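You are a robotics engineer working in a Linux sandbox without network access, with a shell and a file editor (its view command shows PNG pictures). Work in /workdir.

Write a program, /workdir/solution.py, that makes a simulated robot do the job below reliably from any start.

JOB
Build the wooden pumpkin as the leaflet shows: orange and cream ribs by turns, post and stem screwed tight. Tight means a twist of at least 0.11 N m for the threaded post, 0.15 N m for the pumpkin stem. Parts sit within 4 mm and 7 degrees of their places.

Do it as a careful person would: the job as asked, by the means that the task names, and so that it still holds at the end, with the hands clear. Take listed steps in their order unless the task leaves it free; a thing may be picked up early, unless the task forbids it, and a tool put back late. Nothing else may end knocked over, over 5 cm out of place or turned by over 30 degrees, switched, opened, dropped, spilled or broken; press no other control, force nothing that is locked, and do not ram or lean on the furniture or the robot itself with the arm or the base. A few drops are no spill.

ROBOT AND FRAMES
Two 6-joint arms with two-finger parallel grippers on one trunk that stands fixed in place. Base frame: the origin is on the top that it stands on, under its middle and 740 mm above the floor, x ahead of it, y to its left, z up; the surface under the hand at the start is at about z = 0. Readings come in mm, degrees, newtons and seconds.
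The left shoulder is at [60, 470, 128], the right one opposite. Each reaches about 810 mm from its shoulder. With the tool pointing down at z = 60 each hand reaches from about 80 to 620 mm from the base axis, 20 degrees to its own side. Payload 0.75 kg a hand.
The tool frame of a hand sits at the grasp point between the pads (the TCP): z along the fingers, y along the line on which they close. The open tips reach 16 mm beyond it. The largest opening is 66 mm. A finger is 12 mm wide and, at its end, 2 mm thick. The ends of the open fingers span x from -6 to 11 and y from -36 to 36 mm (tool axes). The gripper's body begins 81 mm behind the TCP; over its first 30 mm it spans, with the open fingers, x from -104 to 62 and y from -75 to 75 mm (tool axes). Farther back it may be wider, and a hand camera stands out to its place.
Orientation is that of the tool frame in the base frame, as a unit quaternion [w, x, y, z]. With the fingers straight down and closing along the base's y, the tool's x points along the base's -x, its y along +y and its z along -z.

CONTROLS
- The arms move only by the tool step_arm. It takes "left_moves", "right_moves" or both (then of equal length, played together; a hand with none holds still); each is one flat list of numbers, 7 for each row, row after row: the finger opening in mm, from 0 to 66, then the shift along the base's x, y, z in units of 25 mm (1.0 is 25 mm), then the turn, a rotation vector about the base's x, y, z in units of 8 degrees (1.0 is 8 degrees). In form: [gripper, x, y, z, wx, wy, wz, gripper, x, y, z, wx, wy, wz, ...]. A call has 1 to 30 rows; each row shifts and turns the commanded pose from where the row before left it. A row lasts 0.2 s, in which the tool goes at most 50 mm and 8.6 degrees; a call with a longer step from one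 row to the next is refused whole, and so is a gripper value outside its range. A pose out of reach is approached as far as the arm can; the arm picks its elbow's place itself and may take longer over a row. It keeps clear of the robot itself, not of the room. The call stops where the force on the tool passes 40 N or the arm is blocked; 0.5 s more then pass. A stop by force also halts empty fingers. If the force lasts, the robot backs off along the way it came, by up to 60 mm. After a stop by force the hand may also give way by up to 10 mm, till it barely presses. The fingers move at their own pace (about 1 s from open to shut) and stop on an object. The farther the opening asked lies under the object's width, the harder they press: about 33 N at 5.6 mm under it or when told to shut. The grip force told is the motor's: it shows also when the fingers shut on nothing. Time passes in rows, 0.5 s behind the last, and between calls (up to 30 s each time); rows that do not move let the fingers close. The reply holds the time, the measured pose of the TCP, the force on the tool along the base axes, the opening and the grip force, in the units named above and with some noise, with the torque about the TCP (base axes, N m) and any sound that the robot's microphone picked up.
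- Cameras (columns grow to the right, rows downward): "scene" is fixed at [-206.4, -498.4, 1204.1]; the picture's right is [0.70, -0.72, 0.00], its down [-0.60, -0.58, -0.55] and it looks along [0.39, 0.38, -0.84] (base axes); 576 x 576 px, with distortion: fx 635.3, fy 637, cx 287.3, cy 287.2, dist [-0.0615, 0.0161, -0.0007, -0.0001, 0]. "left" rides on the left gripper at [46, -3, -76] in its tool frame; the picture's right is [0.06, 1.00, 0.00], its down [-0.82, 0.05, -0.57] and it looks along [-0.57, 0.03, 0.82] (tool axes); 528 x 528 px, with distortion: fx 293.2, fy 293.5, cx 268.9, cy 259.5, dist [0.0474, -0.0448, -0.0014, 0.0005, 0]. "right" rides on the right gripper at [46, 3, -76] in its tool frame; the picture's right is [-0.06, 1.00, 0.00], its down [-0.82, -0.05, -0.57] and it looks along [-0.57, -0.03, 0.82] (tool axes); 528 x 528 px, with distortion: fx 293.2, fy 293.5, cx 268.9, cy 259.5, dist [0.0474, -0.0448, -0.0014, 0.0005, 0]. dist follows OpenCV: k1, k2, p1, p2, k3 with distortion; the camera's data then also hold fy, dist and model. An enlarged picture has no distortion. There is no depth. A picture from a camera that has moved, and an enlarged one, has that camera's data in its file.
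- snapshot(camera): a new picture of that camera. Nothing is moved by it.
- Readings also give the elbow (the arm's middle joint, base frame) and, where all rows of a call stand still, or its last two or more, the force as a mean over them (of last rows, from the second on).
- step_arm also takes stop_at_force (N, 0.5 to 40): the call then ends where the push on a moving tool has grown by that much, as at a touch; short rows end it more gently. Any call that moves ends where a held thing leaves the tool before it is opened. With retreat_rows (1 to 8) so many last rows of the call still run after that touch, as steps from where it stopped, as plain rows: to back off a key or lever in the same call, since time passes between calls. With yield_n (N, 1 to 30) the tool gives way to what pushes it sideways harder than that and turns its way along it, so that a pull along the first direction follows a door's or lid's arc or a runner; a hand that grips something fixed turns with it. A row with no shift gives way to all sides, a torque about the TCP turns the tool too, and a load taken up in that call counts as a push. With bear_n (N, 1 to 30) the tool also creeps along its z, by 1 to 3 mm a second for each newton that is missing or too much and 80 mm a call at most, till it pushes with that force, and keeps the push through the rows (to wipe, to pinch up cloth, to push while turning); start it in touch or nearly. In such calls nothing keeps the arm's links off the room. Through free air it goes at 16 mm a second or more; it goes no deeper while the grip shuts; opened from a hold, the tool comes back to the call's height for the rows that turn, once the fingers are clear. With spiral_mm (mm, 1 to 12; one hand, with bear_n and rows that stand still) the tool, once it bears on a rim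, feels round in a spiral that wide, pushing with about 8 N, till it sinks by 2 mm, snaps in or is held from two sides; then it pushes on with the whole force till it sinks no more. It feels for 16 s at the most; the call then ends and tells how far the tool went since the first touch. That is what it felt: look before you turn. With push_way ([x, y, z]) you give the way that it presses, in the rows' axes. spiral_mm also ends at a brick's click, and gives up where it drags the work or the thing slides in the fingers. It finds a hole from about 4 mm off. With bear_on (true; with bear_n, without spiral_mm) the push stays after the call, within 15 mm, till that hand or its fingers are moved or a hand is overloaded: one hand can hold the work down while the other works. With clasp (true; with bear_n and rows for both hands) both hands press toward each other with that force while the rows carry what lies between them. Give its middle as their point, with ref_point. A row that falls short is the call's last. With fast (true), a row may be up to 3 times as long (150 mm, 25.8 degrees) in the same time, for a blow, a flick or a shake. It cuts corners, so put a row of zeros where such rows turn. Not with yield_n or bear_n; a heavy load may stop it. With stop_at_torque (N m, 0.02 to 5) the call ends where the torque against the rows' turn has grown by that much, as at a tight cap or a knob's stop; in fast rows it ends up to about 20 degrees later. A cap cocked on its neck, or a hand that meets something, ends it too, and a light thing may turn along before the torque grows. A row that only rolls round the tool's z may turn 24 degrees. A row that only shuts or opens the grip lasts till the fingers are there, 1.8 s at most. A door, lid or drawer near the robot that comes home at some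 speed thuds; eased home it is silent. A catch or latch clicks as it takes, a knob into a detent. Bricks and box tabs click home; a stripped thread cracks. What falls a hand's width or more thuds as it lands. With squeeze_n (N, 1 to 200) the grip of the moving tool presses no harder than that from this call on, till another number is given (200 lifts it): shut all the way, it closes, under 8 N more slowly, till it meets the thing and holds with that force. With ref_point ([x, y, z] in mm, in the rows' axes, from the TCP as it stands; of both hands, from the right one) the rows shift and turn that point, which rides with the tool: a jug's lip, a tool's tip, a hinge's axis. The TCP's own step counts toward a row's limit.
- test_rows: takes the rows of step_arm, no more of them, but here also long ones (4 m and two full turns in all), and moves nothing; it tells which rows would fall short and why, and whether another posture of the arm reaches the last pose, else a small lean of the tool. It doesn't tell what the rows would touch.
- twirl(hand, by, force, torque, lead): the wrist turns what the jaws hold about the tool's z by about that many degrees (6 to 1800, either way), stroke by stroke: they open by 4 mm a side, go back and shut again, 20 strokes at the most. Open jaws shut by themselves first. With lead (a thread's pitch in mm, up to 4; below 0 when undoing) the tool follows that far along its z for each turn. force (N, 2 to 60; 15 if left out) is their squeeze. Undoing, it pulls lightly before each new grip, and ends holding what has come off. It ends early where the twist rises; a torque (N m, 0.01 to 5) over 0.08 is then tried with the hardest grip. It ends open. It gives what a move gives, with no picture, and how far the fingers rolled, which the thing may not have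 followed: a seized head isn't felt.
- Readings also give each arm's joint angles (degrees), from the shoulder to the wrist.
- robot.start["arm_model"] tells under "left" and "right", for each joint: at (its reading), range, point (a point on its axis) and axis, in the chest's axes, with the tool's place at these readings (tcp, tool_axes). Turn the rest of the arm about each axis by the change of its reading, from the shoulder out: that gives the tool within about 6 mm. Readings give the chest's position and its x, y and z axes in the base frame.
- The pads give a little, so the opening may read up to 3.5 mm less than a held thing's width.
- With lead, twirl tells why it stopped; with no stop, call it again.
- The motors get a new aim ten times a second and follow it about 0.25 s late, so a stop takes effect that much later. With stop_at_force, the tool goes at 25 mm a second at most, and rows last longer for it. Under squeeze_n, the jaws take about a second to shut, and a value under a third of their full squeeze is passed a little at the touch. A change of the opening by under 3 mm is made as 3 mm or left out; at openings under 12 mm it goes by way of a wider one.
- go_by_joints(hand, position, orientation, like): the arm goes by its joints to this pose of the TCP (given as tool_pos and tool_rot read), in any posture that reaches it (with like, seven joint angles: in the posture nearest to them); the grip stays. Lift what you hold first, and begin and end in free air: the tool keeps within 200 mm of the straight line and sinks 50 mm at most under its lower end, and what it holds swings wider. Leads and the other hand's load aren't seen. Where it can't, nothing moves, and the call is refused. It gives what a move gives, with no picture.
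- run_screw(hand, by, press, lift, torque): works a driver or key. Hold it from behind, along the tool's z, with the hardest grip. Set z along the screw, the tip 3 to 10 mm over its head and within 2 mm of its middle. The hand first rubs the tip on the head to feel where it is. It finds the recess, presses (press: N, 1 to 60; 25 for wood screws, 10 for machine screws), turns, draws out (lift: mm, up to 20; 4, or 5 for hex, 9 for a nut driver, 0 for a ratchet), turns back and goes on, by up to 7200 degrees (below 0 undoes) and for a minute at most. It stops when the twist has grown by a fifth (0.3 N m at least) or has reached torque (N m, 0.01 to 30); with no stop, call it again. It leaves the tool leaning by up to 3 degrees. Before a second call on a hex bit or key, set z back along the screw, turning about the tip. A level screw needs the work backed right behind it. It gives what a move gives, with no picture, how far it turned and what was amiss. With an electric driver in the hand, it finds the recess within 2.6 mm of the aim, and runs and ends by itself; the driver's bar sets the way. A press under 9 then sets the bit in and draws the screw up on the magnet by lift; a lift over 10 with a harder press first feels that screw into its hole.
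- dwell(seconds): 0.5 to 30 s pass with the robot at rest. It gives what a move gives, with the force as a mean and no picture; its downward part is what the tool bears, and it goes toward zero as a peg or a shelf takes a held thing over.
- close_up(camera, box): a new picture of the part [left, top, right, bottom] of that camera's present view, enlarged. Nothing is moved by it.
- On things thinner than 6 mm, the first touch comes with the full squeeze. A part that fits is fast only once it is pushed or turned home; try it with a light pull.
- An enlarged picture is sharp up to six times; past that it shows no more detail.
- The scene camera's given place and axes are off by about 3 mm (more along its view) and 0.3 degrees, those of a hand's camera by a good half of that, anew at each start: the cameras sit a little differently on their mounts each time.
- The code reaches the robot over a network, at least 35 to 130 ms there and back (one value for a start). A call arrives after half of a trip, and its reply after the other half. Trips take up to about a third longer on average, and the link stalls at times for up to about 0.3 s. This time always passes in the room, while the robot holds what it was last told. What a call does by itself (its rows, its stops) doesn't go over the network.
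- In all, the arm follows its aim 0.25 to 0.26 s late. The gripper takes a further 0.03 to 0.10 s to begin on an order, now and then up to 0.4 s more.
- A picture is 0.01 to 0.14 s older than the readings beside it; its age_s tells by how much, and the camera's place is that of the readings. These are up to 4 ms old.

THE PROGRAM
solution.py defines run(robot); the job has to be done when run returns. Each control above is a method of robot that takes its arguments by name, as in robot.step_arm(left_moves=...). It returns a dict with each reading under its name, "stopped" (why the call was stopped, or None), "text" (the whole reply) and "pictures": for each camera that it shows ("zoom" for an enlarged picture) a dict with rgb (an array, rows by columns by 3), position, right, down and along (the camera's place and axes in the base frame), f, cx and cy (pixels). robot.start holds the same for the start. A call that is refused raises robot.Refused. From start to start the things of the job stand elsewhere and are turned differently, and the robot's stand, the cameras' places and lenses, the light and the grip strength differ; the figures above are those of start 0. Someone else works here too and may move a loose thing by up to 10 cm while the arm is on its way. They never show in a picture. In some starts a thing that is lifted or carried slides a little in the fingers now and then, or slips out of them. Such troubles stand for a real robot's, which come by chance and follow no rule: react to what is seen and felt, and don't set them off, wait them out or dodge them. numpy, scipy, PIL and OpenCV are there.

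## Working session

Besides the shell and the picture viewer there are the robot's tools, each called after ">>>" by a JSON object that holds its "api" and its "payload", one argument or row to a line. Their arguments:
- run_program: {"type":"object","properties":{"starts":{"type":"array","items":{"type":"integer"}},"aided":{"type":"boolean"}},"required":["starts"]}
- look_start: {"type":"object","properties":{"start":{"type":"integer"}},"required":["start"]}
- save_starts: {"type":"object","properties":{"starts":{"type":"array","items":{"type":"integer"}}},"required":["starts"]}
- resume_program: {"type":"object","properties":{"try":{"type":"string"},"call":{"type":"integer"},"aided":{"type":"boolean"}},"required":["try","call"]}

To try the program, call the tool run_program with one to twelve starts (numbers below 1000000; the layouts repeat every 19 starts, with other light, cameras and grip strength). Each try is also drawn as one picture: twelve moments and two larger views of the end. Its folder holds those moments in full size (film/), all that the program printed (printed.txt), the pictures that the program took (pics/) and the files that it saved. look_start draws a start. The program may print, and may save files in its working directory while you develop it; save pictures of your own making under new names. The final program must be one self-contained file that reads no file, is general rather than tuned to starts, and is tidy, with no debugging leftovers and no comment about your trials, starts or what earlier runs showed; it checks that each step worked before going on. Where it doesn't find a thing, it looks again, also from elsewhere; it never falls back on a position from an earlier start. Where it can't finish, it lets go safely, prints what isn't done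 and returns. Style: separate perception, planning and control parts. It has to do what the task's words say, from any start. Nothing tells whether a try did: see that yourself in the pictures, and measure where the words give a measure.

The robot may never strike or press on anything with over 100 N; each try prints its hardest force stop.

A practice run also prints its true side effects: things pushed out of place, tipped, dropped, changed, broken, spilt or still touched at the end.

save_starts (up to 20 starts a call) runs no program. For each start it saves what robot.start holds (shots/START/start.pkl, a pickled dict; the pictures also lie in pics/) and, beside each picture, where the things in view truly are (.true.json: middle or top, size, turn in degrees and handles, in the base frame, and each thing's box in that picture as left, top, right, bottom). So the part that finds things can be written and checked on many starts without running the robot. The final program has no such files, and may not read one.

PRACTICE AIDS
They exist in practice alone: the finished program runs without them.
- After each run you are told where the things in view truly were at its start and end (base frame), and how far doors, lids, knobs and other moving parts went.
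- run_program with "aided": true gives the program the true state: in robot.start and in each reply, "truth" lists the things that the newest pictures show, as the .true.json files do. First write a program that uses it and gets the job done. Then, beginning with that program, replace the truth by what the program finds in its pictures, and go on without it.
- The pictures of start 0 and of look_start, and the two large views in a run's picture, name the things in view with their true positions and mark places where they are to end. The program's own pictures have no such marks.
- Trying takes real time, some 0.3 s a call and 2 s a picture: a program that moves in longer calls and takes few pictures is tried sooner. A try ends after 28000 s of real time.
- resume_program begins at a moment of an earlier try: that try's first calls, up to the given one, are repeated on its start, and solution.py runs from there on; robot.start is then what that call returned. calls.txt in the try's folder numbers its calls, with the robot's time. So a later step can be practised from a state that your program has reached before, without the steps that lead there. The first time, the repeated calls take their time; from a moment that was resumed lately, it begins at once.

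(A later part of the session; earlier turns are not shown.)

```bash
cd /workdir && cat src/l_hands.py
```

```text
# =====================================================================================
# Planning: which hands take a part to its place, and how they hold it
# =====================================================================================

Leg = namedtuple("Leg", "cost arm grasp")
LIFT, HOVER = 30.0, 16.0


def pick_place(part):
    """Where to take a part. A flat one is leant toward its holder's middle, so that the holder does not hang on it."""
    if part.kind.threaded or part.holder is None or part.frame.parent is not part.holder.frame:
        return part.world()
    pivot = shift(z=-part.kind.depth / 2)
    return part.world() @ pivot @ turn(x=2.0 * np.sign(part.home[1, 3])) @ inverse(pivot)


class Planner:
    """Chooses arms and grasps. A route is the legs that a part passes through, from hand to hand."""
    HAND_OVER_COST, RETRY_COST = 8.0, 1.5

    def __init__(self, world, arms, random):
        self.world, self.arms, self.random, self.tries = world, arms, random, Counter()

    def note_try(self, part, leg):
        self.tries[part, leg.arm, id(leg.grasp)] += 1

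    def price(self, part, arm, grasp):
        """The cost of a grasp. It grows with each try, so that another one gets its turn."""
        return grasp.cost + self.RETRY_COST * self.tries[part, arm, id(grasp)]

    def best_hold(self, arm, part, grasp, places, rise):
        """The best way for an arm to hold a part by a grasp at one of the places, if there is any."""
        return clear_hold(holds(arm.chain, part.kind, [grasp], places, rise)[0], arm.chain,
                          self.world.bodies(without=[part]))

    def hold(self, arm, part, grasp, places, rise):
        hold = self.best_hold(arm, part, grasp, places, rise)
        if hold is None:
            raise Trouble(f"the {arm.side} hand has no room to hold the {part.name}")
        return hold

    def legs(self, part, grasps, places, rise):
        """The arms and grasps that hold a part at one of the places, best first."""
        bodies = self.world.bodies(without=[part])
        found = [(arm, clear_hold(choices, arm.chain, bodies))
                 for arm in self.arms for choices in holds(arm.chain, part.kind, grasps, places, rise)]
        return sorted((Leg(hold.cost + self.price(part, arm, hold.grasp), arm, hold.grasp)
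                       for arm, hold in found if hold), key=first)

    def direct(self, part, places):
        """The best arm and grasp that take a part from where it is to one of the places."""
        kind, bodies, options = part.kind, self.world.bodies(without=[part]), []
        for arm in self.arms:
            picks = holds(arm.chain, kind, kind.firm_grasps, [pick_place(part)], LIFT)
            puts = holds(arm.chain, kind, kind.firm_grasps, places, kind.depth + HOVER)
            options += [(self.price(part, arm, grasp) + pick[0].cost + put[0].cost, arm, grasp, pick, put)
                        for grasp, pick, put in zip(kind.firm_grasps, picks, puts) if pick and put]
        best = Leg(np.inf, None, None)
        for least, arm, grasp, *ends in sorted(options, key=first):
            if least < best.cost:
                ends = [clear_hold(choices, arm.chain, bodies) for choices in ends]
                if all(ends):
                    cost = self.price(part, arm, grasp) + ends[0].cost + ends[1].cost
                    best = min(best, Leg(cost, arm, grasp), key=first)
        return best

    def meeting(self, part, giver, taker):
        """The taker's grasp and both arms' postures for passing a part from one leg to the next, if that can be."""
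        bodies = self.world.bodies(without=[part])
        spaces = [Space(leg.arm.chain, opening_for(leg.grasp), bodies, ()) for leg in (giver, taker)]
        grasps = (taker.grasp._replace(place=spin @ taker.grasp.place) for spin in part.kind.turns[::3])
        for taken in (grasp for grasp in grasps if leave_room(giver.grasp, grasp)):
            for postures in meetings(giver.arm.chain, giver.grasp, taker.arm.chain, taken, self.random):
                balls = [arm_balls(space.chain, joints[0], space.opening) for space, joints in zip(spaces, postures)]
                limbs = len(UPPER_ARM) + len(FOREARM)
                if (min(gaps(balls[0][:limbs], balls[1]), gaps(balls[0], balls[1][:limbs])) > Space.MARGIN
                        and all(space.clearance(joints).min() > 30 for space, joints in zip(spaces, postures))):
                    return taken, *postures
        return None

    def route(self, part, places, holder):
        """The best route for a part to one of the places, from where it is or from the arm that holds it; or None."""
        kind, rise = part.kind, part.kind.depth + HOVER
        if holder:
            hold = self.best_hold(holder, part, holder.held_grasp(), places, rise)
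            direct = Leg(hold.cost if hold and hold.grasp.firm else np.inf, holder, holder.held_grasp())
        else:
            direct = self.direct(part, places)
        if direct.cost < self.HAND_OVER_COST:
            return [direct]
        picks = [direct._replace(cost=0.0)] if holder else self.legs(part, kind.grasps, [pick_place(part)], LIFT)[:50]
        puts = self.legs(part, kind.firm_grasps, places, rise)[:50]
        vias = [Leg(grasp.cost / 4, arm, grasp) for arm in self.arms
                for grasp in kind.firm_grasps[::1 + len(kind.firm_grasps) // 60]]
        order, reached = itertools.count(), set()
        queue = sorted((leg.cost, next(order), [leg]) for leg in [direct, *picks] if leg.cost < np.inf)
        while queue:
            cost, _, route = heapq.heappop(queue)
            last = route[-1]
            if id(last) in reached or len(route) > 1 and not self.meeting(part, *route[-2:]):
                continue
            if any(last is leg for leg in [direct, *puts]):
                return route
            reached.add(id(last))
            for leg in (leg for leg in vias + puts if leg.arm is not last.arm):
                heapq.heappush(queue, (cost + leg.cost + self.HAND_OVER_COST, next(order), [*route, leg]))
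        return None


# =====================================================================================
# Control: picking a part up and putting it in its place
# =====================================================================================

def mouth(part, onto, seat):
    """Where a part's tip is as it begins to go in."""
    return carry(onto.world() @ seat, part.kind.tip) + part.kind.depth * UP


class Hands(Cell):
    """Handles one part at a time. A seat is a part's pose in the frame of the thing that takes it."""
    STROKE, FULL_TWIST = 160.0, 0.21
    NUDGES = (0, 0), (0, 0), (0, 0), (0, 1.3), (0, -1.3), (1.3, 0), (-1.3, 0)

    def __init__(self, robot):
        super().__init__(robot)
        self.planner = Planner(self.world, self.arms, self.random)

    def inspect(self, arm, part, near):
        """Go and look at a part with the arm's camera."""
        for joints in self.vantages(arm, thinned(part.points(), 30), near)[:2]:
            self.travel(arm, joints)
            if self.eyes.look_at(arm, part):
                return
        self.miss(part)

    def miss(self, part):
        """Give a part up for lost, unless it is the crown and the stem pins it down."""
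        if part is not self.world.crown or self.world.stem not in self.world.mounted:
            self.world.lose(part)
        raise Trouble(f"the {part.name} is not where it was")

    def close_in(self, arm, tool, floor):
        """Bring the open fingers straight on to a pose of the tool. If they are to end at the floor, feel for it."""
        low = carry(tool, FINGERTIP_CORNERS)[:, 2].min() < floor + 2.5 and tilt(tool) > 120
        goal = tool @ shift(z=-3 * low)
        arm.settle(tool @ BACK_OFF, within=2.0)
        arm.slide(goal @ shift(z=-6))
        arm.glide(goal[:3, 3], free=not low)
        if low:
            arm.touch_down()

    def reach_for(self, arm, part, grasp):
        """Bring the open fingers round a part."""
        self.inspect(arm, part, self.planner.hold(arm, part, grasp, [pick_place(part)], LIFT).joints[1])
        hold = self.planner.hold(arm, part, grasp, [pick_place(part)], LIFT)
        tool = inverse(pick_place(part)) @ hold.place @ grasp.place
        arm.grip(opening_for(grasp))
        self.travel(arm, hold.joints[1])
        if not self.eyes.look_at(arm, part):
            self.miss(part)
        self.close_in(arm, pick_place(part) @ tool, carry(part.world(), part.body.shape.points)[:, 2].min())

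    def pick(self, part, leg):
        """Take a part and lift it. Where its holder comes along, set both down again."""
        arm, holder = leg.arm, self.world.carrier(part)
        self.planner.note_try(part, leg)
        self.reach_for(arm, part, leg.grasp)
        arm.take(part, leg.grasp)
        start = arm.tool.world()
        arm.glide(start[:3, 3] + 18 * UP, within=3.0, free=False)
        arm.slide(shift(z=LIFT - 18) @ arm.tool.world())
        if holder is part.holder and self.eyes.has_risen(arm, holder, LIFT):
            arm.slide(shift(z=6) @ start)
            arm.glide(start[:3, 3], within=1.5, free=False)
            self.release(arm, holder.frame)
            raise Trouble(f"the {part.name} sticks in the {holder.name}")

    def hand_over(self, part, leg):
        """Pass a part from the hand that holds it to the other one."""
        giver, taker = self.other(leg.arm), leg.arm
        meeting = self.planner.meeting(part, Leg(0.0, giver, giver.held_grasp()), leg)
        if meeting is None:
            raise Trouble(f"the hands can't meet at the {part.name}")
        grasp, giving, taking = meeting
        self.travel(giver, giving[0])
        taker.grip(opening_for(grasp))
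        self.travel(taker, taking[1])
        for back in (BACK_OFF, shift(z=-30)):
            fit = self.eyes.gauge(part, part, carry(part.world(), grasp.place[:3, 3]))
            if fit.support(part.body) < 0.45:
                raise Trouble(f"the {part.name} does not show in the {giver.side} hand")
            taker.settle(part.world() @ grasp.place @ back, within=1.5)
        taker.slide(part.world() @ grasp.place @ shift(z=-6))
        taker.glide(carry(part.world(), grasp.place[:3, 3]))
        taker.take(part, grasp)
        giver.let_go()
        giver.slide(giver.tool.world() @ BACK_OFF @ BACK_OFF)

    def fetch(self, part, places):
        """Get a part into a hand that can take it to one of the places. Gives that arm."""
        if self.world.carrier(part) in self.world.missing:
            raise Trouble(f"the {part.name} is not to be seen")
        holder = self.eyes.holder(part)
        route = self.planner.route(part, places, holder)
        if route is None:
            if not holder:
                self.world.lose(part)
            raise Trouble(f"no hand can take the {part.name} to its place")
        if not holder:
            self.pick(part, route[0])
        for leg in route[1:]:
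            self.hand_over(part, leg)
        return route[-1].arm

    def watch(self, arm, target, line):
        """Take the other arm to where it sees the lower end of the held part from the side, at best along a line."""
        watcher, part = self.other(arm), arm.part
        points = part.points()
        points = np.r_[thinned(points[points[:, 2] < points[:, 2].min() + 35], 20), target + 6 * np.eye(3)]
        swept = np.r_[arm.balls(), arm.balls() - [0, 0, 40, 0], arm.balls() + [0, 0, 40, 0]]
        self.look_toward(watcher, points, others=swept,
                         facing=lambda ways: 0.6 * np.abs(ways @ line) + 0.4 * from_side(ways))

    def offset(self, part, onto, seat):
        """Where the part's tip is from the mouth of its place."""
        return carry(part.world(), part.kind.tip) - mouth(part, onto, seat)

    def aim(self, arm, onto, seat, gap):
        """Bring the held part's tip right over its place, `gap` above it, by the joints' readings."""
        kind = arm.part.kind
        arm.settle(shift(z=kind.depth + gap) @ onto.world() @ seat @ inverse(arm.in_hand()),
                   carry(arm.in_hand(), kind.tip))

    def gauge(self, part, onto, seat, loose=()):
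        """Measure a part against its place. Tells how well the part shows, up to 1."""
        fit = self.eyes.gauge(part, onto, mouth(part, onto, seat), loose)
        carrier = self.world.carrier(onto)
        if fit.support(*(thing.body for thing in self.world.group(carrier) if thing is not part)) < 0.4:
            self.eyes.undo(fit)
            raise Trouble(f"the {carrier.name} is not where it was")
        return fit.support(part.body)

    def align(self, arm, onto, seat, gap, within):
        """Aim till the cameras confirm it."""
        part = arm.part
        for _ in range(4):
            if self.gauge(part, onto, seat) < 0.45:
                raise Trouble(f"the {part.name} does not show in the {arm.side} hand")
            offset = self.offset(part, onto, seat)
            turned = to_twist(part.world() @ inverse(onto.world() @ seat))[3:]
            if length(offset[:2]) < within and abs(offset[2] - gap) < max(1.5, gap / 3) and np.abs(turned).max() < 1.2:
                return
            self.aim(arm, onto, seat, gap)

    def hover(self, arm, onto, seats):
        """Bring the held part over one of the seats. Gives that seat."""
        part, kind = arm.part, arm.part.kind
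        places = [onto.world() @ seat for seat in seats]
        hold = self.planner.hold(arm, part, arm.held_grasp(), places, kind.depth + HOVER)
        seat = inverse(onto.world()) @ hold.place
        self.travel(arm, hold.joints[2])
        self.watch(arm, mouth(part, onto, seat), arm.tool.world()[:3, 1])
        self.align(arm, onto, seat, HOVER, within=2.0)
        return seat

    def press_in(self, arm, onto, seat):
        """Lower the held part, steering its tip, till it stops; tell how deep it has gone."""
        part = arm.part
        tip = carry(arm.in_hand(), part.kind.tip)
        for _ in range(50):
            x, y, gap = self.offset(part, onto, seat)
            if gap < -part.kind.depth - 2:
                break
            if gap < -2.5:
                arm.creep((0, 0, -3), tip)
            elif gap > 1 and np.hypot(x, y) > 0.9 + 0.3 * max(gap - 3, 0):
                arm.creep((-x, -y, np.clip(3 - gap, -2, 1)), tip, free=gap > 2)
            else:
                arm.creep((-x, -y, -2), tip)
            if arm.overtravel() > (5 if gap > -3 else 7):
                break
        return -self.offset(part, onto, seat)[2]

    def insert(self, arm, onto, seat):
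        """Put the held part in. Where it meets a rim, look from another side; then try a little to each side."""
        part, depth, target = arm.part, arm.part.kind.entry, mouth(arm.part, onto, seat)
        for count, nudge in enumerate(self.NUDGES):
            arm.ease()
            self.aim(arm, onto, seat, 5)
            if count in (1, 2):
                self.watch(arm, target, unit(np.cross(target - self.other(arm).eye.world()[:3, 3], UP)))
            self.gauge(part, onto, seat)
            if self.press_in(arm, onto, seat @ shift(*nudge)) > depth - 2:
                self.gauge(part, onto, seat)
                if -self.offset(part, onto, seat)[2] > depth - 2:
                    return
        raise Trouble(f"the {part.name} does not go in")

    def release(self, arm, frame):
        """Leave the held part on a frame, or on the table."""
        arm.ease()
        arm.part.frame.attach(frame)
        arm.let_go()
        arm.slide(arm.tool.world() @ BACK_OFF)

    def off_seat(self, part, onto, seat):
        """How far the cameras show a part to be from a seat, in mm and degrees."""
        part.frame.parent, part.frame.local = onto.frame, seat
        if self.gauge(part, onto, seat, loose=[part]) < 0.45:
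            self.miss(part)
        return to_twist(inverse(seat) @ part.frame.local)

    def check_seated(self, part, onto, seat):
        off = self.off_seat(part, onto, seat)
        if length(off[:2]) > 5 or abs(off[2]) > 2.8 or length(off[3:5]) > 5.5:
            self.world.unmount(part)
            raise Trouble(f"the {part.name} does not sit right")

    def has_caught(self, part, onto, seat):
        """Whether a stray screw has dropped on to its thread, which holds it. Then it counts as mounted."""
        world = self.world
        world.mounted[part] = seat
        if not self.eyes.shows_at(self.eyes.scene, part, onto, shift(z=THREAD_TRAVEL) @ seat):
            del world.mounted[part]
        elif part in world.missing:
            world.missing.remove(part)
        return part in world.mounted

    def mount(self, part, onto, seats):
        """Put a part in one of the seats; a screw only as far as it goes without turning."""
        stray = part.frame.parent is None and (part.askew or part in self.world.missing)
        if stray and part.kind.threaded and self.has_caught(part, onto, seats[0]):
            return
        arm = self.fetch(part, [onto.world() @ seat for seat in seats])
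        seat = self.hover(arm, onto, seats)
        self.insert(arm, onto, seat)
        self.release(arm, onto.frame)
        self.check_seated(part, onto, shift(z=part.kind.depth - part.kind.entry) @ seat)
        self.world.mounted[part] = seat

    def reach_down(self, part):
        """Bring a hand upright round a part, with room to turn. Gives the arm and its grasp."""
        legs = self.planner.legs(part, [grasp for grasp in part.kind.grasps if grasp.cost == 0], [part.world()], LIFT)
        if not legs:
            raise Trouble(f"no hand reaches the {part.name} from above")
        _, arm, grasp = legs[0]
        if gaps(self.other(arm).balls(), np.array([[*carry(part.world(), grasp.place[:3, 3]) + 130 * UP, 130]])) < 0:
            self.park(self.other(arm))
        self.reach_for(arm, part, grasp)
        return arm, grasp

    def stroke(self, arm, friction):
        """Turn the gripped part till the wrist is at its end; once it turns hard, only a little further.

        Gives the highest twist that the part has borne, and whether it turned hard.
        """
        twists, end, hard = [0.0], self.STROKE, False
        while arm.command[5] < end and np.mean(twists[-2:]) < self.FULL_TWIST:
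            step = 4 if hard or len(twists) < 4 or max(twists[-2:]) > 0.08 else 20
            try:
                twists.append(arm.roll(min(arm.command[5] + step, end), step=8) - friction)
            except Stop:
                hard = True
                break
            if np.mean(twists[-2:]) > 0.1:
                end, hard = min(end, arm.command[5] + 16), True
        return np.convolve(twists, [0.5, 0.5]).max(), hard

    def screw_down(self, part, onto):
        """Turn a mounted part till it bears the full twist, or the fingers keep slipping, or the base turns along.

        Gives the highest twist that it has borne.
        """
        seat, borne, hard_strokes = self.world.mounted[part], 0.0, 0
        arm, grasp = self.reach_down(part)
        arm.roll(-self.STROKE)
        friction = np.mean([arm.roll(arm.command[5] + 4) for _ in range(8)][1:])
        base, hard = self.world.base.world(), False
        for _ in range(12):
            arm.roll(-40 + 9 * hard_strokes if hard else -self.STROKE)
            self.gauge(part, onto, seat)
            if abs(to_twist(inverse(base) @ self.world.base.world())[5]) > 6:
                break
            tool = upright(onto.world() @ seat) @ grasp.place
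            tool[:2, 3] = carry(part.world(), grasp.place[:3, 3])[:2]
            arm.settle(tool @ turn(z=bearing((inverse(tool) @ arm.tool.world())[:3, 0])), within=0.7)
            arm.grip(0.0)
            arm.creep((0, 0, -3))
            twist, hard = self.stroke(arm, friction)
            borne, hard_strokes = max(borne, twist), hard_strokes + 1 if hard else 0
            arm.ease()
            arm.grip(opening_for(grasp))
            if borne >= self.FULL_TWIST or hard_strokes == 4:
                break
        arm.slide(arm.tool.world() @ BACK_OFF)
        self.look_toward(arm, thinned(part.points(), 30), facing=from_side)
        if borne < 0.1 or self.off_seat(part, onto, seat)[2] > 2.5:
            raise Trouble(f"the {part.name} does not screw down")
        return borne

    def swivel(self, part, by):
        """Turn a mounted part by some degrees about its upright axis."""
        arm, grasp = self.reach_down(part)
        arm.grip(0.0)
        goal = arm.read[5] - by
        for _ in range(3):
            arm.roll(arm.command[5] + goal - arm.read[5], step=4)
        arm.grip(opening_for(grasp))
        arm.slide(arm.tool.world() @ BACK_OFF)

    def withdraw(self, arm):
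        """Take a hand off whatever it was at. A screw that is on its thread can't be lifted, and is left there."""
        left = arm.part and (not arm.holding() or self.world.on_stud(arm.part))
        if left:
            self.world.lose(arm.part)
            arm.part = None
        arm.ease()
        if not arm.part and arm.opening < arm.gap + 1 < OPEN - 3:
            arm.grip(min(OPEN, arm.gap + 20))
        if left or self.space(arm).clearance(arm.joints)[0] < (20 if arm.part else 12):
            arm.slide(shift(z=LIFT) @ arm.tool.world() if arm.part else arm.tool.world() @ BACK_OFF)

    def put_back(self, arm):
        """Return the held part to its holder."""
        part = arm.part
        self.insert(arm, part.holder, self.hover(arm, part.holder, [part.home]))
        self.release(arm, part.holder.frame)

    def set_down(self, arm):
        """Lower the held part on to a free spot of the table and let it go."""
        part, spots = arm.part, ground_spots(*Eyes.TABLE, 60)
        spots = spots[distances_to(self.world.bodies(without=[part]), spots) > part.body.shape.radius]
        rest = pose(part.world()[:3, :3], (part.world()[2, 3] - part.points()[:, 2].min() + 3) * UP)
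        hold = self.planner.hold(arm, part, arm.held_grasp(),
                                 [shift(*spot) @ turned for spot in spots for turned in spun(rest, 90)], LIFT)
        self.travel(arm, hold.joints[2])
        arm.slide(hold.place @ hold.grasp.place)
        self.release(arm, None)
```

```bash
cd /workdir && cat src/m_job.py src/k_cell.py src/z_run.py
```

```text
# =====================================================================================
# The job
# =====================================================================================

RIB_SEATS = [turn(z=45 * slot) @ shift(SLOT_RADIUS) for slot in range(8)]
LEAF_SEATS = [turn(z=180 * slot) @ shift(LEAF_RADIUS, 0, CROWN_HEIGHT) for slot in range(2)]
STEM_SEAT = shift(z=CROWN_SEAT + CROWN_HEIGHT)


def same_place(one, other):
    return length(one[:3, 3] - other[:3, 3]) < 5


class Job(Hands):
    """The leaflet's steps. Each goes on from the state that it finds, so it can be tried again."""
    TRIES = 7
    CROWN_LEAD, CROWN_AIM, CROWN_TOLERANCE = 2.0, 2.7, 5.0

    def __init__(self, robot):
        super().__init__(robot)
        self.shares = {}

    def steps(self):
        ribs = sorted(self.world.ribs, key=lambda rib: rib.material != "orange")
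        return [("finding the parts", self.survey), ("the post", self.fit_post),
                *((f"{rib.name} {count % 4 + 1}", partial(self.fit_rib, rib)) for count, rib in enumerate(ribs)),
                ("the crown", self.fit_crown), ("the stem", self.fit_stem), ("lining up the crown", self.line_up_crown),
                *((f"leaf {count + 1}", partial(self.fit_leaf, leaf)) for count, leaf in enumerate(self.world.leaves)),
                ("the last look", self.review)]

    def tighten(self, part, onto, twist):
        borne = self.screw_down(part, onto)
        verdict = "is tight" if borne >= twist else "may not be tight"
        print(f"The {part.name} {verdict}: it has borne a twist of {borne:.2f} N m.")

    def fit_post(self):
        world = self.world
        if world.post not in world.mounted:
            self.mount(world.post, world.base, [np.eye(4)])
        self.tighten(world.post, world.base, POST_TWIST)

    def share_seats(self):
        """Give each rib the seat that is easiest to reach, the colours by turns."""
        world = self.world

        def cost(rib, seat):
            if rib in world.mounted:
                return 0 if same_place(seat, world.mounted[rib]) else 1000
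            return min(self.planner.direct(rib, [world.base.world() @ seat]).cost, 100)

        costs = np.array([[cost(rib, seat) for seat in RIB_SEATS] for rib in world.ribs])
        orange = np.array([rib.material == "orange" for rib in world.ribs])
        options = [costs + 10000 * (orange[:, None] != (np.arange(8) % 2 == parity)) for parity in (0, 1)]
        best = min(options, key=lambda option: option[linear_sum_assignment(option)].sum())
        return {rib: RIB_SEATS[slot] for rib, slot in zip(world.ribs, linear_sum_assignment(best)[1])}

    def fit_rib(self, rib):
        self.shares = self.shares or self.share_seats()
        self.mount(rib, self.world.base, [self.shares[rib]])

    def fit_crown(self):
        """Set the crown with its slots in line with the two orange ribs over which the leaves are easier to put.

        It is set a little ahead, since the stem drags it along.
        """
        world = self.world

        def cost(seat):
            places = [world.base.world() @ seat @ leaf_seat for leaf_seat in LEAF_SEATS]
            return sum(min(self.planner.direct(world.leaves[0], [place]).cost, 20) for place in places)

        orange = self.orange_bearing() + self.CROWN_LEAD
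        best = min((turn(z=orange + quarter) @ shift(z=CROWN_SEAT) for quarter in (0, 90)), key=cost)
        self.mount(world.crown, world.post, spun(inverse(upright(world.post.frame.local, 0)) @ best, 180))

    def orange_bearing(self):
        """Where on the base one of the orange ribs stands."""
        return bearing(next(self.world.mounted[rib] for rib in self.world.ribs if rib.material == "orange")[:3, 3])

    def crown_bearing(self):
        """How many degrees the cameras show the crown's slots to be out of line with the orange ribs."""
        world, points = self.world, thinned(self.world.crown.points(), 30)
        arm = min(self.arms, key=lambda arm: length(arm.tool.world()[:3, 3] - points[0]))
        self.look_toward(arm, points, facing=from_above)
        self.gauge(world.crown, world.post, world.mounted[world.crown], loose=[world.crown])
        world.mounted[world.crown] = shift(z=CROWN_SEAT) @ turn(z=bearing(world.crown.frame.local[:3, 0]))
        return wrap(bearing((inverse(world.base.world()) @ world.crown.world())[:3, 0]) - self.orange_bearing(), 90)

    def line_up_crown(self, lead=0.0):
        """Turn the crown where it is out of line. Once it is clamped the post turns with it, so no more than needed."""
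        off = self.crown_bearing() - lead
        for _ in range(3):
            if abs(off) > self.CROWN_AIM:
                self.swivel(self.world.crown, np.sign(off) - off)
                off = self.crown_bearing() - lead
        if abs(off) > self.CROWN_TOLERANCE:
            raise Trouble("the crown does not stay in line with the orange ribs")

    def fit_stem(self):
        world = self.world
        if world.stem not in world.mounted:
            self.mount(world.stem, world.post, [STEM_SEAT])
        self.line_up_crown(self.CROWN_LEAD)
        self.tighten(world.stem, world.post, STEM_TWIST)

    def fit_leaf(self, leaf):
        world = self.world
        taken = [world.mounted[other] for other in world.leaves if other in world.mounted]
        free = [seat for seat in LEAF_SEATS if not any(same_place(seat, other) for other in taken)]
        self.mount(leaf, world.crown, free)

    def review(self):
        """Take the hands away and see that every part is still in its place. A leaf that has come out is put back."""
        world = self.world
        for leaf in world.leaves:
            if leaf not in world.mounted:
                self.fit_leaf(leaf)
        for arm in self.arms:
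            self.park(arm)
        if not self.eyes.confirm([self.eyes.scene], world.base, [world.base.world()]):
            raise Trouble("the pumpkin does not show as it was built")
        for part in self.eyes.absent(world.base):
            if part in world.leaves:
                world.lose(part)
            raise Trouble(f"the {part.name} is no longer in its place")

    def recover(self):
        """Take the hands away and find out how things stand."""
        self.shares = {}
        for _ in range(2):
            if all([succeeds(action, arm) for action in (self.withdraw, self.park) for arm in self.arms]):
                break
        succeeds(self.take_stock)

    def persist(self, step):
        """Do a step, starting over where it goes wrong; say whether it got done."""
        for _ in range(self.TRIES):
            if succeeds(step):
                return True
            self.recover()
        return False

    def give_up(self):
        """Let go safely of what is held, and take the hands away."""
        for arm in self.arms:
            if arm.part and arm.part.holder and not succeeds(self.put_back, arm):
                succeeds(self.withdraw, arm)
            if arm.part:
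                succeeds(self.set_down, arm)
            succeeds(self.park, arm)


def succeeds(action, *arguments):
    """Whether an action runs to its end. One that finds no solution for its numbers has failed like any other."""
    try:
        action(*arguments)
    except (Trouble, ValueError, LookupError, cv2.error) as trouble:
        print(f"Trouble: {trouble}.")
        return False
    return True


# =====================================================================================
# Control: the two arms among the things
# =====================================================================================

def from_above(ways):
    return ways[:, 2] ** 4


def from_side(ways):
    return length(ways[:, :2])


class Cell:
    """Moves the arms clear of all things and of each other, and takes them where they can see."""
    LOOKOUTS = [(x, y * side) for x, y in ((230, 130), (430, 130), (430, 380), (210, 330)) for side in (1, -1)]

    def __init__(self, robot):
        self.arms = [Arm(robot, side) for side in ("left", "right")]
        self.world = World([arm.chain.shoulder for arm in self.arms])
        self.eyes = Eyes(robot, self.world, self.arms)
        self.parks = {arm: parking_postures(arm.chain, self.eyes.scene.lens.eye()) for arm in self.arms}
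        self.random = np.random.default_rng(0)

    def other(self, arm):
        return self.arms[1 - self.arms.index(arm)]

    @staticmethod
    def nearest(arms, point):
        return min(arms, key=lambda arm: length(arm.chain.shoulder[:2] - point[:2]))

    def space(self, arm, others=None):
        load = carry(arm.in_hand(), arm.part.kind.points) if arm.part else np.zeros((0, 3))
        return Space(arm.chain, arm.gap, self.world.bodies(without=[arm.part]),
                     self.other(arm).balls() if others is None else others, load)

    def go(self, arm, goal):
        """Take an arm to a posture if there is a clear way; say whether there is."""
        space = self.space(arm)
        if space.clearance(arm.joints)[0] > Space.MARGIN:
            arm.fall_in_step()
        if travel_length(goal - arm.joints) < 15:
            return True
        path = space.path(arm.joints, goal, self.random)
        if path is not None:
            arm.fix = np.eye(4)
            arm.follow(path, space.clearance(path))
        return path is not None

    def park(self, arm, choice=0):
        """Take an arm up and out to its side; with a load it stays over the table."""
        goals = np.roll(self.parks[arm], -choice, 0)
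        if arm.part:
            goals[:, 0] = -15 * arm.chain.outward
        if not any(self.go(arm, goal) for goal in goals):
            raise Trouble(f"the {arm.side} arm finds no clear way")

    def travel(self, arm, goal):
        """Take an arm to a posture. The other one, if it is empty, makes way."""
        other = self.other(arm)
        if other.part or gaps(arm_balls(arm.chain, goal, arm.gap), other.balls()) > Space.MARGIN:
            if self.go(arm, goal):
                return
        if not other.part:
            self.park(other)
            if self.go(arm, goal):
                return
        raise Trouble(f"the {arm.side} arm finds no clear way")

    def vantages(self, arm, points, near, others=None, facing=None, distances=(180, 230, 300)):
        """Postures from which the arm's camera sees the points, best first.

        They should be `near` a posture, clear of the balls `others`, and look a way that `facing` rates highly.
        """
        target, mount = points.mean(0), arm.calibration.mount
        joints, tools = viewpoints(arm.chain, mount, target, distances, (20, 35, 50, 65, 80))
        room = self.space(arm, others).clearance(joints) if len(joints) else np.zeros(0)
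        joints, eyes = joints[room > 25], (tools @ mount)[room > 25, :3, 3]
        blockers = Blockers(self.world.bodies(), self.other(arm).balls())
        shown = np.array([1 - blockers.hide(points, eye).mean() for eye in eyes])
        scores = shown * (230 / length(eyes - target)) ** 0.5
        if facing is not None:
            scores *= 0.3 + facing(unit(target - eyes))
        return joints[np.argsort(travel_length(joints - near) / 4000 + strain(arm.chain, joints) / 30 - scores)]

    def look_toward(self, arm, points, **wishes):
        """Take an empty hand to its best vantage on some points; say whether it has one."""
        vantages = self.vantages(arm, points, arm.joints, **wishes)
        if len(vantages):
            arm.grip(OPEN)
            self.travel(arm, vantages[0])
        return len(vantages) > 0

    def survey(self):
        """Find the things on the table, and learn how the arms and cameras truly stand."""
        for arm in self.arms:
            self.park(arm)
        self.eyes.note_leaflet()
        self.search_by_scene()
        if self.world.base in self.world.missing:
            raise Trouble("the base is not to be seen")
        for arm in self.arms:
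            self.calibrate(arm)
        if not self.eyes.aim_scene():
            raise Trouble("the base is not where it was")
        self.take_stock()

    def calibrate(self, arm, wanted=6):
        """Look at the base in postures that differ much."""
        base = self.world.base
        joints, tools = viewpoints(arm.chain, arm.calibration.mount, base.world()[:3, 3], (240, 290),
                                   (45, 60, 75), (-60, 0, 60))
        good = (self.space(arm).clearance(joints) > 35) & (arm.chain.room(joints) > 8)
        joints, steepness = joints[good], -(tools @ arm.calibration.mount)[good, 2, 2]
        merits, apart = steepness - length(joints[:, 3:]) / 1000, np.full(len(joints), np.inf)
        arm.calibration.sightings.clear()
        for _ in range(2 * wanted):
            goal = joints[np.argmax(merits)]
            self.travel(arm, goal)
            if self.eyes.sight_base(arm) and len(arm.calibration.sightings) == wanted:
                return self.park(arm)
            merits = apart = np.minimum(apart, length((joints - goal) * [2, 2, 2, 1, 1.5, 0.6]))
        raise Trouble(f"the {arm.side} hand's camera does not show the base")

    def take_stock(self):
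        """See that the things on the table are still where they were, and look for those that are not.

        A stray part is too small for the scene camera to tell how it lies, so a hand's camera has to see it too.
        """
        world, eyes = self.world, self.eyes
        for thing in world.standing():
            if thing not in world.missing and not thing.askew and eyes.in_sight(thing):
                if not eyes.confirm([eyes.scene], thing, [thing.world()]):
                    world.lose(thing)
        strays = [thing for thing in world.missing if thing.kind.grasps]
        self.search_by_scene()
        for part in set(strays) & set(world.standing()):
            world.lose(part)
        self.search_by_hands()
        self.search_by_scene()

    def search_by_scene(self):
        """Look for missing things with the scene camera, and with the arms out of its way in several postures."""
        for choice in range(3):
            if self.world.missing:
                for arm in self.arms:
                    self.park(arm, choice)
                self.eyes.find(self.eyes.scene)

    def search_by_hands(self):
        """Look for missing things from above: where they were last seen, and then all over the table."""
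        free = [arm for arm in self.arms if not arm.part]
        for middle in [thing.world()[:2, 3] for thing in self.world.missing] + self.LOOKOUTS:
            if self.world.missing and free:
                arm = self.nearest(free, middle)
                for joints in self.lookouts(arm, middle)[:1]:
                    arm.grip(OPEN)
                    self.travel(arm, joints)
                    self.eyes.find(self.eyes.cameras[arm], (middle, (190, 190)))

    def lookouts(self, arm, middle):
        """Good postures, in a chance order, for looking at a part of the table along with the scene camera."""
        spots, eye = ground_spots(middle, (60, 60), 30) + 50 * UP, self.eyes.scene.lens.eye()
        joints = self.vantages(arm, spots, arm.joints, distances=(300, 360),
                               facing=lambda ways: length(np.cross(ways, unit(spots[0] - eye))) * -ways[:, 2])
        hidden = [Blockers(balls=arm_balls(arm.chain, posture, OPEN)).hide(spots, eye).mean() for posture in joints]
        return joints[np.argsort(hidden + np.arange(len(joints)) / 60 + 0.15 * self.random.random(len(joints)))]


def run(robot):
    job = Job(robot)
    steps = job.steps()
    while steps and job.persist(steps[0][1]):
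        steps.pop(0)
    if steps:
        job.give_up()
        print("Not done: " + ", ".join(name for name, _ in steps) + ".")
    else:
        print("The pumpkin is built.")
```

```bash
cd /workdir && cat src/g_kinematics.py src/h_planning.py src/c_kit.py
```

```text
# =====================================================================================
# Planning: the arm's kinematics
# =====================================================================================

def spins(axis, angles):
    """Poses that turn by these angles about y (axis 1) or z (axis 2)."""
    a, b = (axis + 1) % 3, (axis + 2) % 3
    result = np.zeros(np.shape(angles) + (4, 4))
    result[..., axis, axis] = result[..., 3, 3] = 1
    result[..., a, a] = result[..., b, b] = np.cos(angles * DEG)
    result[..., b, a] = np.sin(angles * DEG)
    result[..., a, b] = -result[..., b, a]
    return result


class Chain:
    """Waist, shoulder, elbow and a three-joint wrist. The methods take one posture or pose, or many."""
    AXES = (2, 1, 1, 2, 1, 2)
    SWING_IN, SWING_OUT, LEAN_BACK, LEAST_BEND = 75.7, 62.0, 84.0, 20.0

    def __init__(self, model, chest):
        used = [k for k, axis in enumerate(model["axis"]) if any(axis)]
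        points = np.array(model["point"])[used] + chest
        self.shoulder, self.foot = points[1], np.eye(4)
        waist, lean = bearing(points[4] - points[1]), model["at"][1]
        self.upper = (points[2] - points[1]) @ (turn(z=waist) @ turn(y=lean))[:3, :3] * [1, 0, 1]
        self.fore, self.palm = length(points[4] - points[2]), length(model["tcp"] + chest - points[4])
        self.steps = [shift(*self.shoulder), np.eye(4), shift(*self.upper), shift(z=self.fore), np.eye(4),
                      shift(z=self.palm)]
        self.outward = np.sign(self.shoulder[1])
        self.low, self.high = (np.array(model["range"])[used] + [4, -4]).T
        self.low[0], self.high[0] = sorted((-self.outward * self.SWING_IN, self.outward * self.SWING_OUT))
        self.low[[1, 2, 4]] = -self.LEAN_BACK, self.LEAST_BEND, self.LEAST_BEND

    def links(self, joints):
        """The poses of the six links; the last one is the tool's."""
        result, link = [], self.foot
        for axis, step, angles in zip(self.AXES, self.steps, np.moveaxis(np.asarray(joints, float), -1, 0)):
            link = link @ step @ spins(axis, angles)
            result.append(link)
        return np.stack(result, -3)

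    def tool(self, joints):
        return self.links(joints)[..., 5, :, :]

    def solve(self, tools):
        """The joints for poses of the tool, with the elbow up. Poses out of reach give a stretched arm."""
        tools = inverse(self.foot) @ tools
        wrist = tools[..., :3, 3] - self.palm * tools[..., :3, 2] - self.shoulder
        upper, crook, span = length(self.upper), np.arctan2(self.upper[0], self.upper[2]), length(wrist)
        bend = np.arccos(np.clip((span ** 2 - upper ** 2 - self.fore ** 2) / (2 * upper * self.fore), -1, 1))
        lean = (np.arctan2(length(wrist[..., :2]), wrist[..., 2])
                - np.arctan2(self.fore * np.sin(bend), upper + self.fore * np.cos(bend)))
        waist = np.arctan2(wrist[..., 1], wrist[..., 0])
        rest = np.swapaxes(spins(2, waist / DEG) @ spins(1, (lean + bend) / DEG), -1, -2) @ tools
        return np.stack([waist, lean - crook, bend + crook, np.arctan2(rest[..., 1, 2], rest[..., 0, 2]),
                         np.arccos(np.clip(rest[..., 2, 2], -1, 1)),
                         np.arctan2(rest[..., 2, 1], -rest[..., 2, 0])], -1) / DEG

    def room(self, joints):
        """How many degrees the nearest joint is from its limit."""
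        return np.minimum(joints - self.low, self.high - joints).min(-1)

    def axes(self, links):
        return np.stack([links[..., k, :3, axis] for k, axis in enumerate(self.AXES)], -2)

    def loads(self, joints):
        """The torque of the arm's weight on each joint, in N m."""
        links = self.links(joints)
        places, result = links[..., :3, 3], 0
        gripper = (places[..., 4, :] + places[..., 5, :]) / 2
        for place, weight, bearers in ((places[..., 2, :], 8, 2), (places[..., 4, :], 6, 3), (gripper, 8, 5)):
            moments = np.cross(place[..., None, :] - places, -weight * UP / 1000)
            result = result + (moments * self.axes(links)).sum(-1) * (np.arange(6) < bearers)
        return result


class Calibration:
    """How an arm truly is: its joints' offsets, their give under load, its camera's mount and the place of its foot."""
    SPREAD = np.array([1e-3, 0.5, 0.5, 3, 3, 3] + [1e-3, 0.025, 0.03, 0.25, 0.25, 1e-3] + [1.7] * 3 + [0.17] * 3
                      + [9, 5, 2.5, 0.2, 0.5, 0.9])

    def __init__(self, nominal, mount):
        self.chain, self.given_mount, self.sightings = copy.copy(nominal), mount, []
        self.adopt(np.zeros(len(self.SPREAD)))

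    def adopt(self, values):
        self.values, self.mount = values, self.given_mount @ from_twist(values[12:18])
        self.chain.foot = shift(*self.chain.shoulder) @ from_twist(values[18:]) @ shift(*-self.chain.shoulder)

    def true(self, read):
        return read + self.values[:6] + self.values[6:12] * self.chain.loads(read)

    def read(self, true):
        guess = true - self.values[:6]
        return guess + true - self.true(guess)

    def learn(self, read, camera, covariance):
        """Fit the arm to all the poses in which its camera has been seen, this one included."""
        weight = np.linalg.inv(np.linalg.cholesky(covariance + np.diag([0.3] * 3 + [0.1] * 3) ** 2))
        self.sightings.append((read, inverse(camera), weight))

        def misfits(values):
            self.adopt(values * self.SPREAD)
            return np.concatenate([values] + [weight @ to_twist(back @ self.chain.tool(self.true(read)) @ self.mount)
                                              for read, back, weight in self.sightings])

        misfits(least_squares(misfits, self.values / self.SPREAD, loss="soft_l1", f_scale=2.5, max_nfev=12).x)


# =====================================================================================
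# Planning: clear paths, viewpoints and grasps
# =====================================================================================

LEVERS = np.array([8.0, 8.0, 7.0, 3.5, 4.5, 2.0])


def hand_balls(opening):
    """The gripper as balls (x, y, z, radius) in the tool frame."""
    finger = FINGER + [0, opening / 2, 0, 0]
    return np.r_[PALM, finger, finger * [1, -1, 1, 1]]


def placed(balls, places):
    """The balls in each of these poses."""
    middles = balls[:, :3] @ np.swapaxes(places[..., :3, :3], -1, -2) + places[..., None, :3, 3]
    return np.concatenate([middles, np.broadcast_to(balls[:, 3:], middles.shape[:-1] + (1,))], -1)


def arm_balls(chain, joints, opening):
    links = chain.links(joints)
    return np.concatenate([placed(UPPER_ARM, links[..., 1, :, :]), placed(FOREARM, links[..., 2, :, :]),
                           placed(hand_balls(opening), links[..., 5, :, :])], -2)


def gaps(balls, others):
    """The least gap between each set of balls and the other set, or the other sets one by one."""
    squares = ((balls[..., :3] ** 2).sum(-1)[..., None] + (others[..., :3] ** 2).sum(-1)[..., None, :]
               - 2 * balls[..., :3] @ np.swapaxes(others[..., :3], -1, -2))
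    return (np.sqrt(np.maximum(squares, 0)) - balls[..., 3:] - others[..., None, :, 3]).min((-1, -2))


def travel_length(joints):
    """About how far the hand goes when the joints change by so much."""
    return length(joints * LEVERS)


def between(start, goal, step):
    count = int(travel_length(goal - start) / step) + 2
    return start + np.linspace(0, 1, count)[:, None] * (goal - start)


class Space:
    """The room that an arm has among some bodies and the other arm's balls, with the points of its load.

    The robot itself keeps each hand out of a ball round the foot of its arm.
    """
    FAR, MARGIN, FOOT_RADIUS = 40.0, 22.0, 125.0
    TABLE_WIDTH, TABLE_DEPTH, SIDE_HEIGHT, FLOOR = 590.0, 740.0, 230.0, -4.0

    def __init__(self, chain, opening, bodies, others, load=np.zeros((0, 3))):
        self.chain, self.opening, self.others = chain, opening, others
        self.load, self.foot = np.c_[load, np.ones(len(load))], np.array([[*chain.shoulder[:2], 20, self.FOOT_RADIUS]])
        self.bodies = [(body.shape, inverse(body.world()), carry(body.world(), body.shape.middle)) for body in bodies]

    def clearance(self, joints):
        joints = np.atleast_2d(joints)
        upper, fore, hand = np.split(arm_balls(self.chain, joints, self.opening),
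                                     np.cumsum([len(UPPER_ARM), len(FOREARM)]), 1)
        balls = np.concatenate([fore, hand, placed(self.load, self.chain.tool(joints))], 1)
        x, y, z, radius = np.moveaxis(balls, -1, 0)
        sides = np.maximum(self.TABLE_WIDTH - np.abs(y), z - self.SIDE_HEIGHT)
        room = np.minimum(np.min([z - self.FLOOR, self.TABLE_DEPTH - x, sides], 0) - radius, self.FAR)
        for shape, into, middle in self.bodies:
            near = length(balls[..., :3] - middle) - radius - shape.radius < room
            if near.any():
                room[near] = np.minimum(room[near], shape.distance(carry(into, balls[near, :3])) - radius[near])
        room = np.min([room.min(1), gaps(balls[:, len(FOREARM):], upper), gaps(hand, self.foot)], 0)
        return np.minimum(room, gaps(balls, self.others)) if len(self.others) else room

    def path(self, start, goal, random):
        """Postures from start to goal that keep clear, less so near cramped ends; None if none are found."""
        ends = np.array([start, goal])
        end_room = self.clearance(ends) - 2

        def clear(one, other):
            for joints in (between(one, other, 45.0), between(one, other, 8.0)):
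                need = (end_room + 0.12 * travel_length(joints[:, None] - ends)).min(1)
                if (self.clearance(joints) < np.minimum(need, self.MARGIN)).any():
                    return False
            return True

        corners = [start, goal] if clear(start, goal) else self._explore(start, goal, clear, random)
        if corners is None:
            return None
        for _ in range(30 if len(corners) > 2 else 0):
            dense = [joints for pair in zip(corners, corners[1:]) for joints in between(*pair, 60.0)[:-1]] + [goal]
            one, other = sorted(random.integers(len(dense), size=2))
            if other > one + 1 and clear(dense[one], dense[other]):
                corners = dense[:one + 1] + dense[other:]
        return np.concatenate([between(*pair, 4.0)[:-1] for pair in zip(corners, corners[1:])] + [[goal]])

    def _explore(self, start, goal, clear, random):
        """Grow trees of clear moves from both ends till they meet."""
        trees = [[(start, None)], [(goal, None)]]

        def nearest(tree, joints):
            return tree[np.argmin(travel_length(np.array([node[0] for node in tree]) - joints))]

        def branch(node):
            return [] if node is None else [node[0]] + branch(node[1])

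        for count in range(900):
            tree, other = trees[count % 2], trees[1 - count % 2]
            aim = tree[random.integers(len(tree))][0] + random.normal(size=6) * random.choice([15, 50, 120]) / LEVERS
            aim = np.clip(aim + random.random() * np.array([0, -14, 5, 0, 9, 0]), self.chain.low, self.chain.high)
            parent = nearest(tree, aim)
            if clear(parent[0], aim):
                tree.append((aim, parent))
                meeting = nearest(other, aim)
                if clear(aim, meeting[0]):
                    corners = branch(tree[-1])[::-1] + branch(meeting)
                    return corners[::-1] if count % 2 else corners
        return None


def straight(chain, start, goal):
    """Postures that take the tool along the straight line between two poses."""
    twist = to_twist(inverse(start) @ goal)
    parts = np.linspace(0, 1, int(length(twist) / 2) + 2)
    return chain.solve(np.array([start @ from_twist(part * twist) for part in parts]))


def strain(chain, joints):
    """A cost that grows toward the joints' limits and is infinite beyond them."""
    room = chain.room(joints)
    return np.where(room < 0, np.inf, (np.maximum(18 - room, 0) / 10) ** 2)


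def viewpoints(chain, mount, target, distances, elevations, rolls=(0,)):
    """The postures in which the hand's camera has the target just beyond the open fingers, and the tool's poses."""
    tools = np.array([
        shift(*target) @ turn(z=heading) @ turn(y=90 + elevation) @ turn(z=roll) @ shift(z=-distance) @ turn(y=12)
        @ shift(*-mount[:3, 3]) for heading in range(0, 360, 15) for elevation in elevations
        for distance in distances for roll in rolls])
    joints = chain.solve(tools)
    reached = chain.room(joints) > 3
    return joints[reached], tools[reached]


def opening_for(grasp):
    return min(OPEN, grasp.width + 20)


Hold = namedtuple("Hold", "cost grasp place joints")
BACK_OFF = shift(z=-42)


def holds(chain, kind, grasps, places, rise):
    """For each grasp, the ways that an arm can hold a part at one of the places, come there and lift it; best first."""
    places = np.array([place @ spin for place in places for spin in kind.turns])
    tools = places[None] @ np.array([grasp.place for grasp in grasps])[:, None]
    joints = chain.solve(np.array([tools, tools @ BACK_OFF, shift(z=rise) @ tools]))
    costs = strain(chain, joints).mean(0) + (joints[0, ..., 5] / 130) ** 2 + (joints[0, ..., 3] / 100) ** 2
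    costs[np.abs(joints - joints[0]).max((0, -1)) > 45] = np.inf
    return [[Hold(costs[g, p], grasp, places[p], joints[:, g, p]) for p in np.argsort(costs[g]) if costs[g, p] < np.inf]
            for g, grasp in enumerate(grasps)]


def shuts_freely(hold, bodies):
    """Whether the fingertips meet none of these bodies on their way to the part."""
    grasp = hold.grasp
    way = [(0, side * y, z) for y in np.linspace(grasp.width, opening_for(grasp), 5) / 2
           for side in (1, -1) for z in (0, 7, 14)]
    return distances_to(bodies, carry(hold.place @ grasp.place, way)).min() > -1.5


def clear_hold(choices, chain, bodies):
    """The best of some holds, all with one grasp. The less room the hand has, the more a hold costs."""
    if not choices:
        return None
    space = Space(chain, opening_for(choices[0].grasp), bodies, ())
    room = space.clearance(np.concatenate([hold.joints[:2] for hold in choices])).reshape(-1, 2).min(1)
    clear = sorted((hold._replace(cost=hold.cost + (max(0, 9 - gap) / 4) ** 2)
                    for hold, gap in zip(choices, room) if gap > -3), key=first)
    return next((hold for hold in clear if shuts_freely(hold, bodies)), None)


def leave_room(given, taken):
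    """Whether two hands can hold a part by these grasps, come there and leave."""
    hands = [placed(hand_balls(opening_for(grasp)), np.array([grasp.place, grasp.place @ BACK_OFF])).reshape(-1, 4)
             for grasp in (given, taken)]
    return gaps(*hands) > 3


def meetings(giver, given, taker, taken, random):
    """Postures in which two arms hold one part by the grasps `given` and `taken`, and drawn back; best first."""
    places = np.tile(np.eye(4), (6000, 1, 1))
    places[:, :3, :3] = Rotation.random(len(places), random_state=random).as_matrix()
    places[:, :3, 3] = random.uniform((260, -120, 260), (430, 120, 380), (len(places), 3))
    places = places @ inverse(taken.place)
    giving, taking = (chain.solve(np.array([places @ grasp.place, places @ grasp.place @ BACK_OFF @ BACK_OFF]))
                      for chain, grasp in ((giver, given), (taker, taken)))
    costs = sum(strain(chain, joints).sum(0) + (joints[0, :, 3:] ** 2 / [100 ** 2, 200 ** 2, 130 ** 2]).sum(1)
                + np.where(np.abs(joints[1] - joints[0]).max(1) > 45, np.inf, 0)
                for chain, joints in ((giver, giving), (taker, taking)))
    return [(giving[:, k], taking[:, k]) for k in np.argsort(costs)[:60] if costs[k] < np.inf]


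def parking_postures(chain, eye, count=3):
    """Raised postures that hide little of the table from an eye; each shows most of what the ones before hide."""
    postures = np.array([(chain.outward * swing, lean, 68 - lean, 0, 100, 0)
                         for swing in (0, 25, 45, 58) for lean in (-40, -15, 5)], float)
    points = np.concatenate([ground_spots((330, 0), (230, 460), 25) + height * UP for height in (0, 120)])
    weights = 1 + 4 * (length(points[:, :2] - (240, -30)) < 150)
    hidden = np.array([Blockers(balls=arm_balls(chain, joints, OPEN)).hide(points, eye) for joints in postures])
    chosen, unseen = [], np.ones(len(points), bool)
    for _ in range(count):
        costs = hidden @ (weights * (unseen + 0.05)) + 3 * np.abs(np.abs(postures[:, 0]) - 25) / 25
        chosen.append(next(k for k in np.argsort(costs) if k not in chosen))
        unseen &= hidden[chosen[-1]]
    return postures[chosen]


# =====================================================================================
# The kit. Ribs and leaves have their origin on the tenon's shoulder and x pointing outward,
# the base has its origin in the middle of its top, and all else in the middle of its foot.
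# =====================================================================================

BASE_TOP, SLOT_RADIUS, STUD_HEIGHT = 24.0, 70.0, 14.0
POST_WOOD, POST_HEIGHT = 126.0, 150.0
CROWN_SEAT, CROWN_HEIGHT, CROWN_RECESS, LEAF_RADIUS = 118.0, 21.0, 8.0, 21.0
RIB_TENON, LEAF_TENON = 16.0, 12.0
HOLDER_TOP, HOLDER_PITCH, POST_FOOT = 22.0, 44.0, 6.0
THREAD_TRAVEL, LEAFLET_HEIGHT = 5.5, 240.0
POST_TWIST, STEM_TWIST = 0.11, 0.15

BASE = Lathe([(97.4, -BASE_TOP + 1), (97.4, 0)], spacing=5.0)
for _slot in range(8):
    BASE.add_hole(rectangle(SLOT_RADIUS - 14.3, SLOT_RADIUS + 14.3, -3.3, 3.3), turn(z=45 * _slot))
STUD = Lathe([(3.9, 0), (3.9, STUD_HEIGHT - 1), (2.9, STUD_HEIGHT)], spacing=1.5, sides=24)
POST = Lathe([(10, 0), (10, 23), (8.7, 28), (10, 33), (10, 88), (8.7, 93), (10, 98), (10, POST_WOOD)], spacing=2.0)
POST_STUD = Lathe([(3.9, POST_WOOD), (3.9, POST_HEIGHT - 1), (2.9, POST_HEIGHT)], spacing=1.5, sides=24)
CROWN = Lathe([(25.5, CROWN_RECESS), (25.5, 0), (27.5, 0), (28.9, 1.4), (28.9, CROWN_HEIGHT - 1.2),
               (27.7, CROWN_HEIGHT)], spacing=2.0)
for _face in (shift(z=CROWN_HEIGHT - 0.8), shift(z=CROWN_RECESS) @ turn(x=180)):
    CROWN.add_hole(circle(4.6), _face, kind=Shape.OPENING)
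    for _slot in range(2):
        CROWN.add_hole(rectangle(LEAF_RADIUS - 4.9, LEAF_RADIUS + 4.9, -2.8, 2.8), _face @ turn(z=180 * _slot),
                       spacing=1.0, kind=Shape.OPENING)
STEM = Lathe([(12.2, 0), (12.2, 11), (10.3, 28), (7.8, 44)], spacing=1.5)
RIB = plate([
    (13, -15.6), (13.9, -14.7), (13.9, 0.2), (22.1, 6), (29.1, 13.4), (34.6, 22.1), (38.7, 31.6), (41.4, 41.3),
    (42.7, 51.5), (42.9, 61.8), (41.9, 72.1), (39.7, 82), (36.1, 91.6), (31.3, 100.4), (25, 108.3), (17.9, 115),
    (9.5, 120.6), (0, 125), (-10, 127.5), (-20.3, 127.8), (-30, 124.4), (-36.6, 115.8), (-46.9, 115.8),
    (-46.9, 123.2), (-49, 125.8), (-56, 125.8), (-56, 100.4), (-35, 102.8), (-25.2, 103.5), (-14.5, 103),
    (-4.5, 100), (3.8, 93.8), (10.1, 85.1), (14.3, 75.2), (16.4, 64.9), (16.6, 54.1), (15.3, 43.4), (12.4, 32.8),
    (7.9, 22.8), (2.1, 13.6), (-5.1, 5.9), (-13.9, -0.3), (-13.9, -14.7), (-13, -15.6)], 6.0, spacing=2.5)
LEAF = plate([
    (3.5, -12), (4.5, -11), (4.5, 0), (6.6, 0), (15.1, 13.8), (18.3, 10.7), (21.6, 1.4), (26.2, 9.8), (25.8, 14.6),
    (35.7, 10.4), (37.6, 13.8), (49.2, 15.3), (41.4, 20.8), (41.2, 24.6), (32.1, 27.6), (43.6, 32.9), (41.2, 36),
    (45.6, 47.1), (34.1, 44.1), (31.3, 47.2), (24.7, 37.1), (22.9, 45.4), (19.4, 46), (14.5, 55.2), (11.3, 43.3),
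    (7.7, 41.8), (10.9, 31.4), (6.1, 32.4), (-2.3, 28.9), (6.1, 24.6), (8.7, 21), (-3.9, 7.5), (-5.6, 0),
    (-4.5, 0), (-4.5, -11), (-3.5, -12)], 5.2, spacing=1.5)
LONG_RACK, SHORT_RACK = rounded_block(100, 220, HOLDER_TOP), rounded_block(100, 180, HOLDER_TOP)
LEAF_BLOCK = rounded_block(60, 90, HOLDER_TOP)


# =====================================================================================
# The robot's links as balls (x, y, z, radius); those of the hand are in the tool frame
# =====================================================================================

OPEN, FINGERTIP_CORNERS = 66.0, ((-6, 0, 16), (6, 0, 16))
UPPER_ARM = np.array([(0, 0, z, 42) for z in (70, 120, 170, 220, 265)] + [(25, 0, 295, 42)], float)
FOREARM = np.array([(0, 0, 0, 46), (0, 0, 50, 42), (0, 0, 100, 36), (0, 0, 145, 36), (0, 0, 190, 40),
                    (0, 0, 240, 46), (0, 0, 295, 50)], float)
PALM = np.array([(0, 0, -170, 42), (-8, 0, -122, 36), (49, 0, -81, 18), (-58, 0, -124, 25),
                 *((-89, y, -113, 27) for y in (-10, 10)),
                 *((x, y, -88, 21) for x in (-15, 13) for y in (-63, -38, -13, 13, 38, 63))], float)
FINGER = np.array([(side * (6 + 0.33 * depth - radius), radius, 16 - depth, radius)
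                   for depth, radius in ((1.5, 1.5), (6, 2.2), (11, 3.2), (17, 4.4), (24, 5.8), (33, 7.6), (44, 9.8),
                                         (57, 12.4), (75, 16)) for side in (-1, 0, 1)])
```

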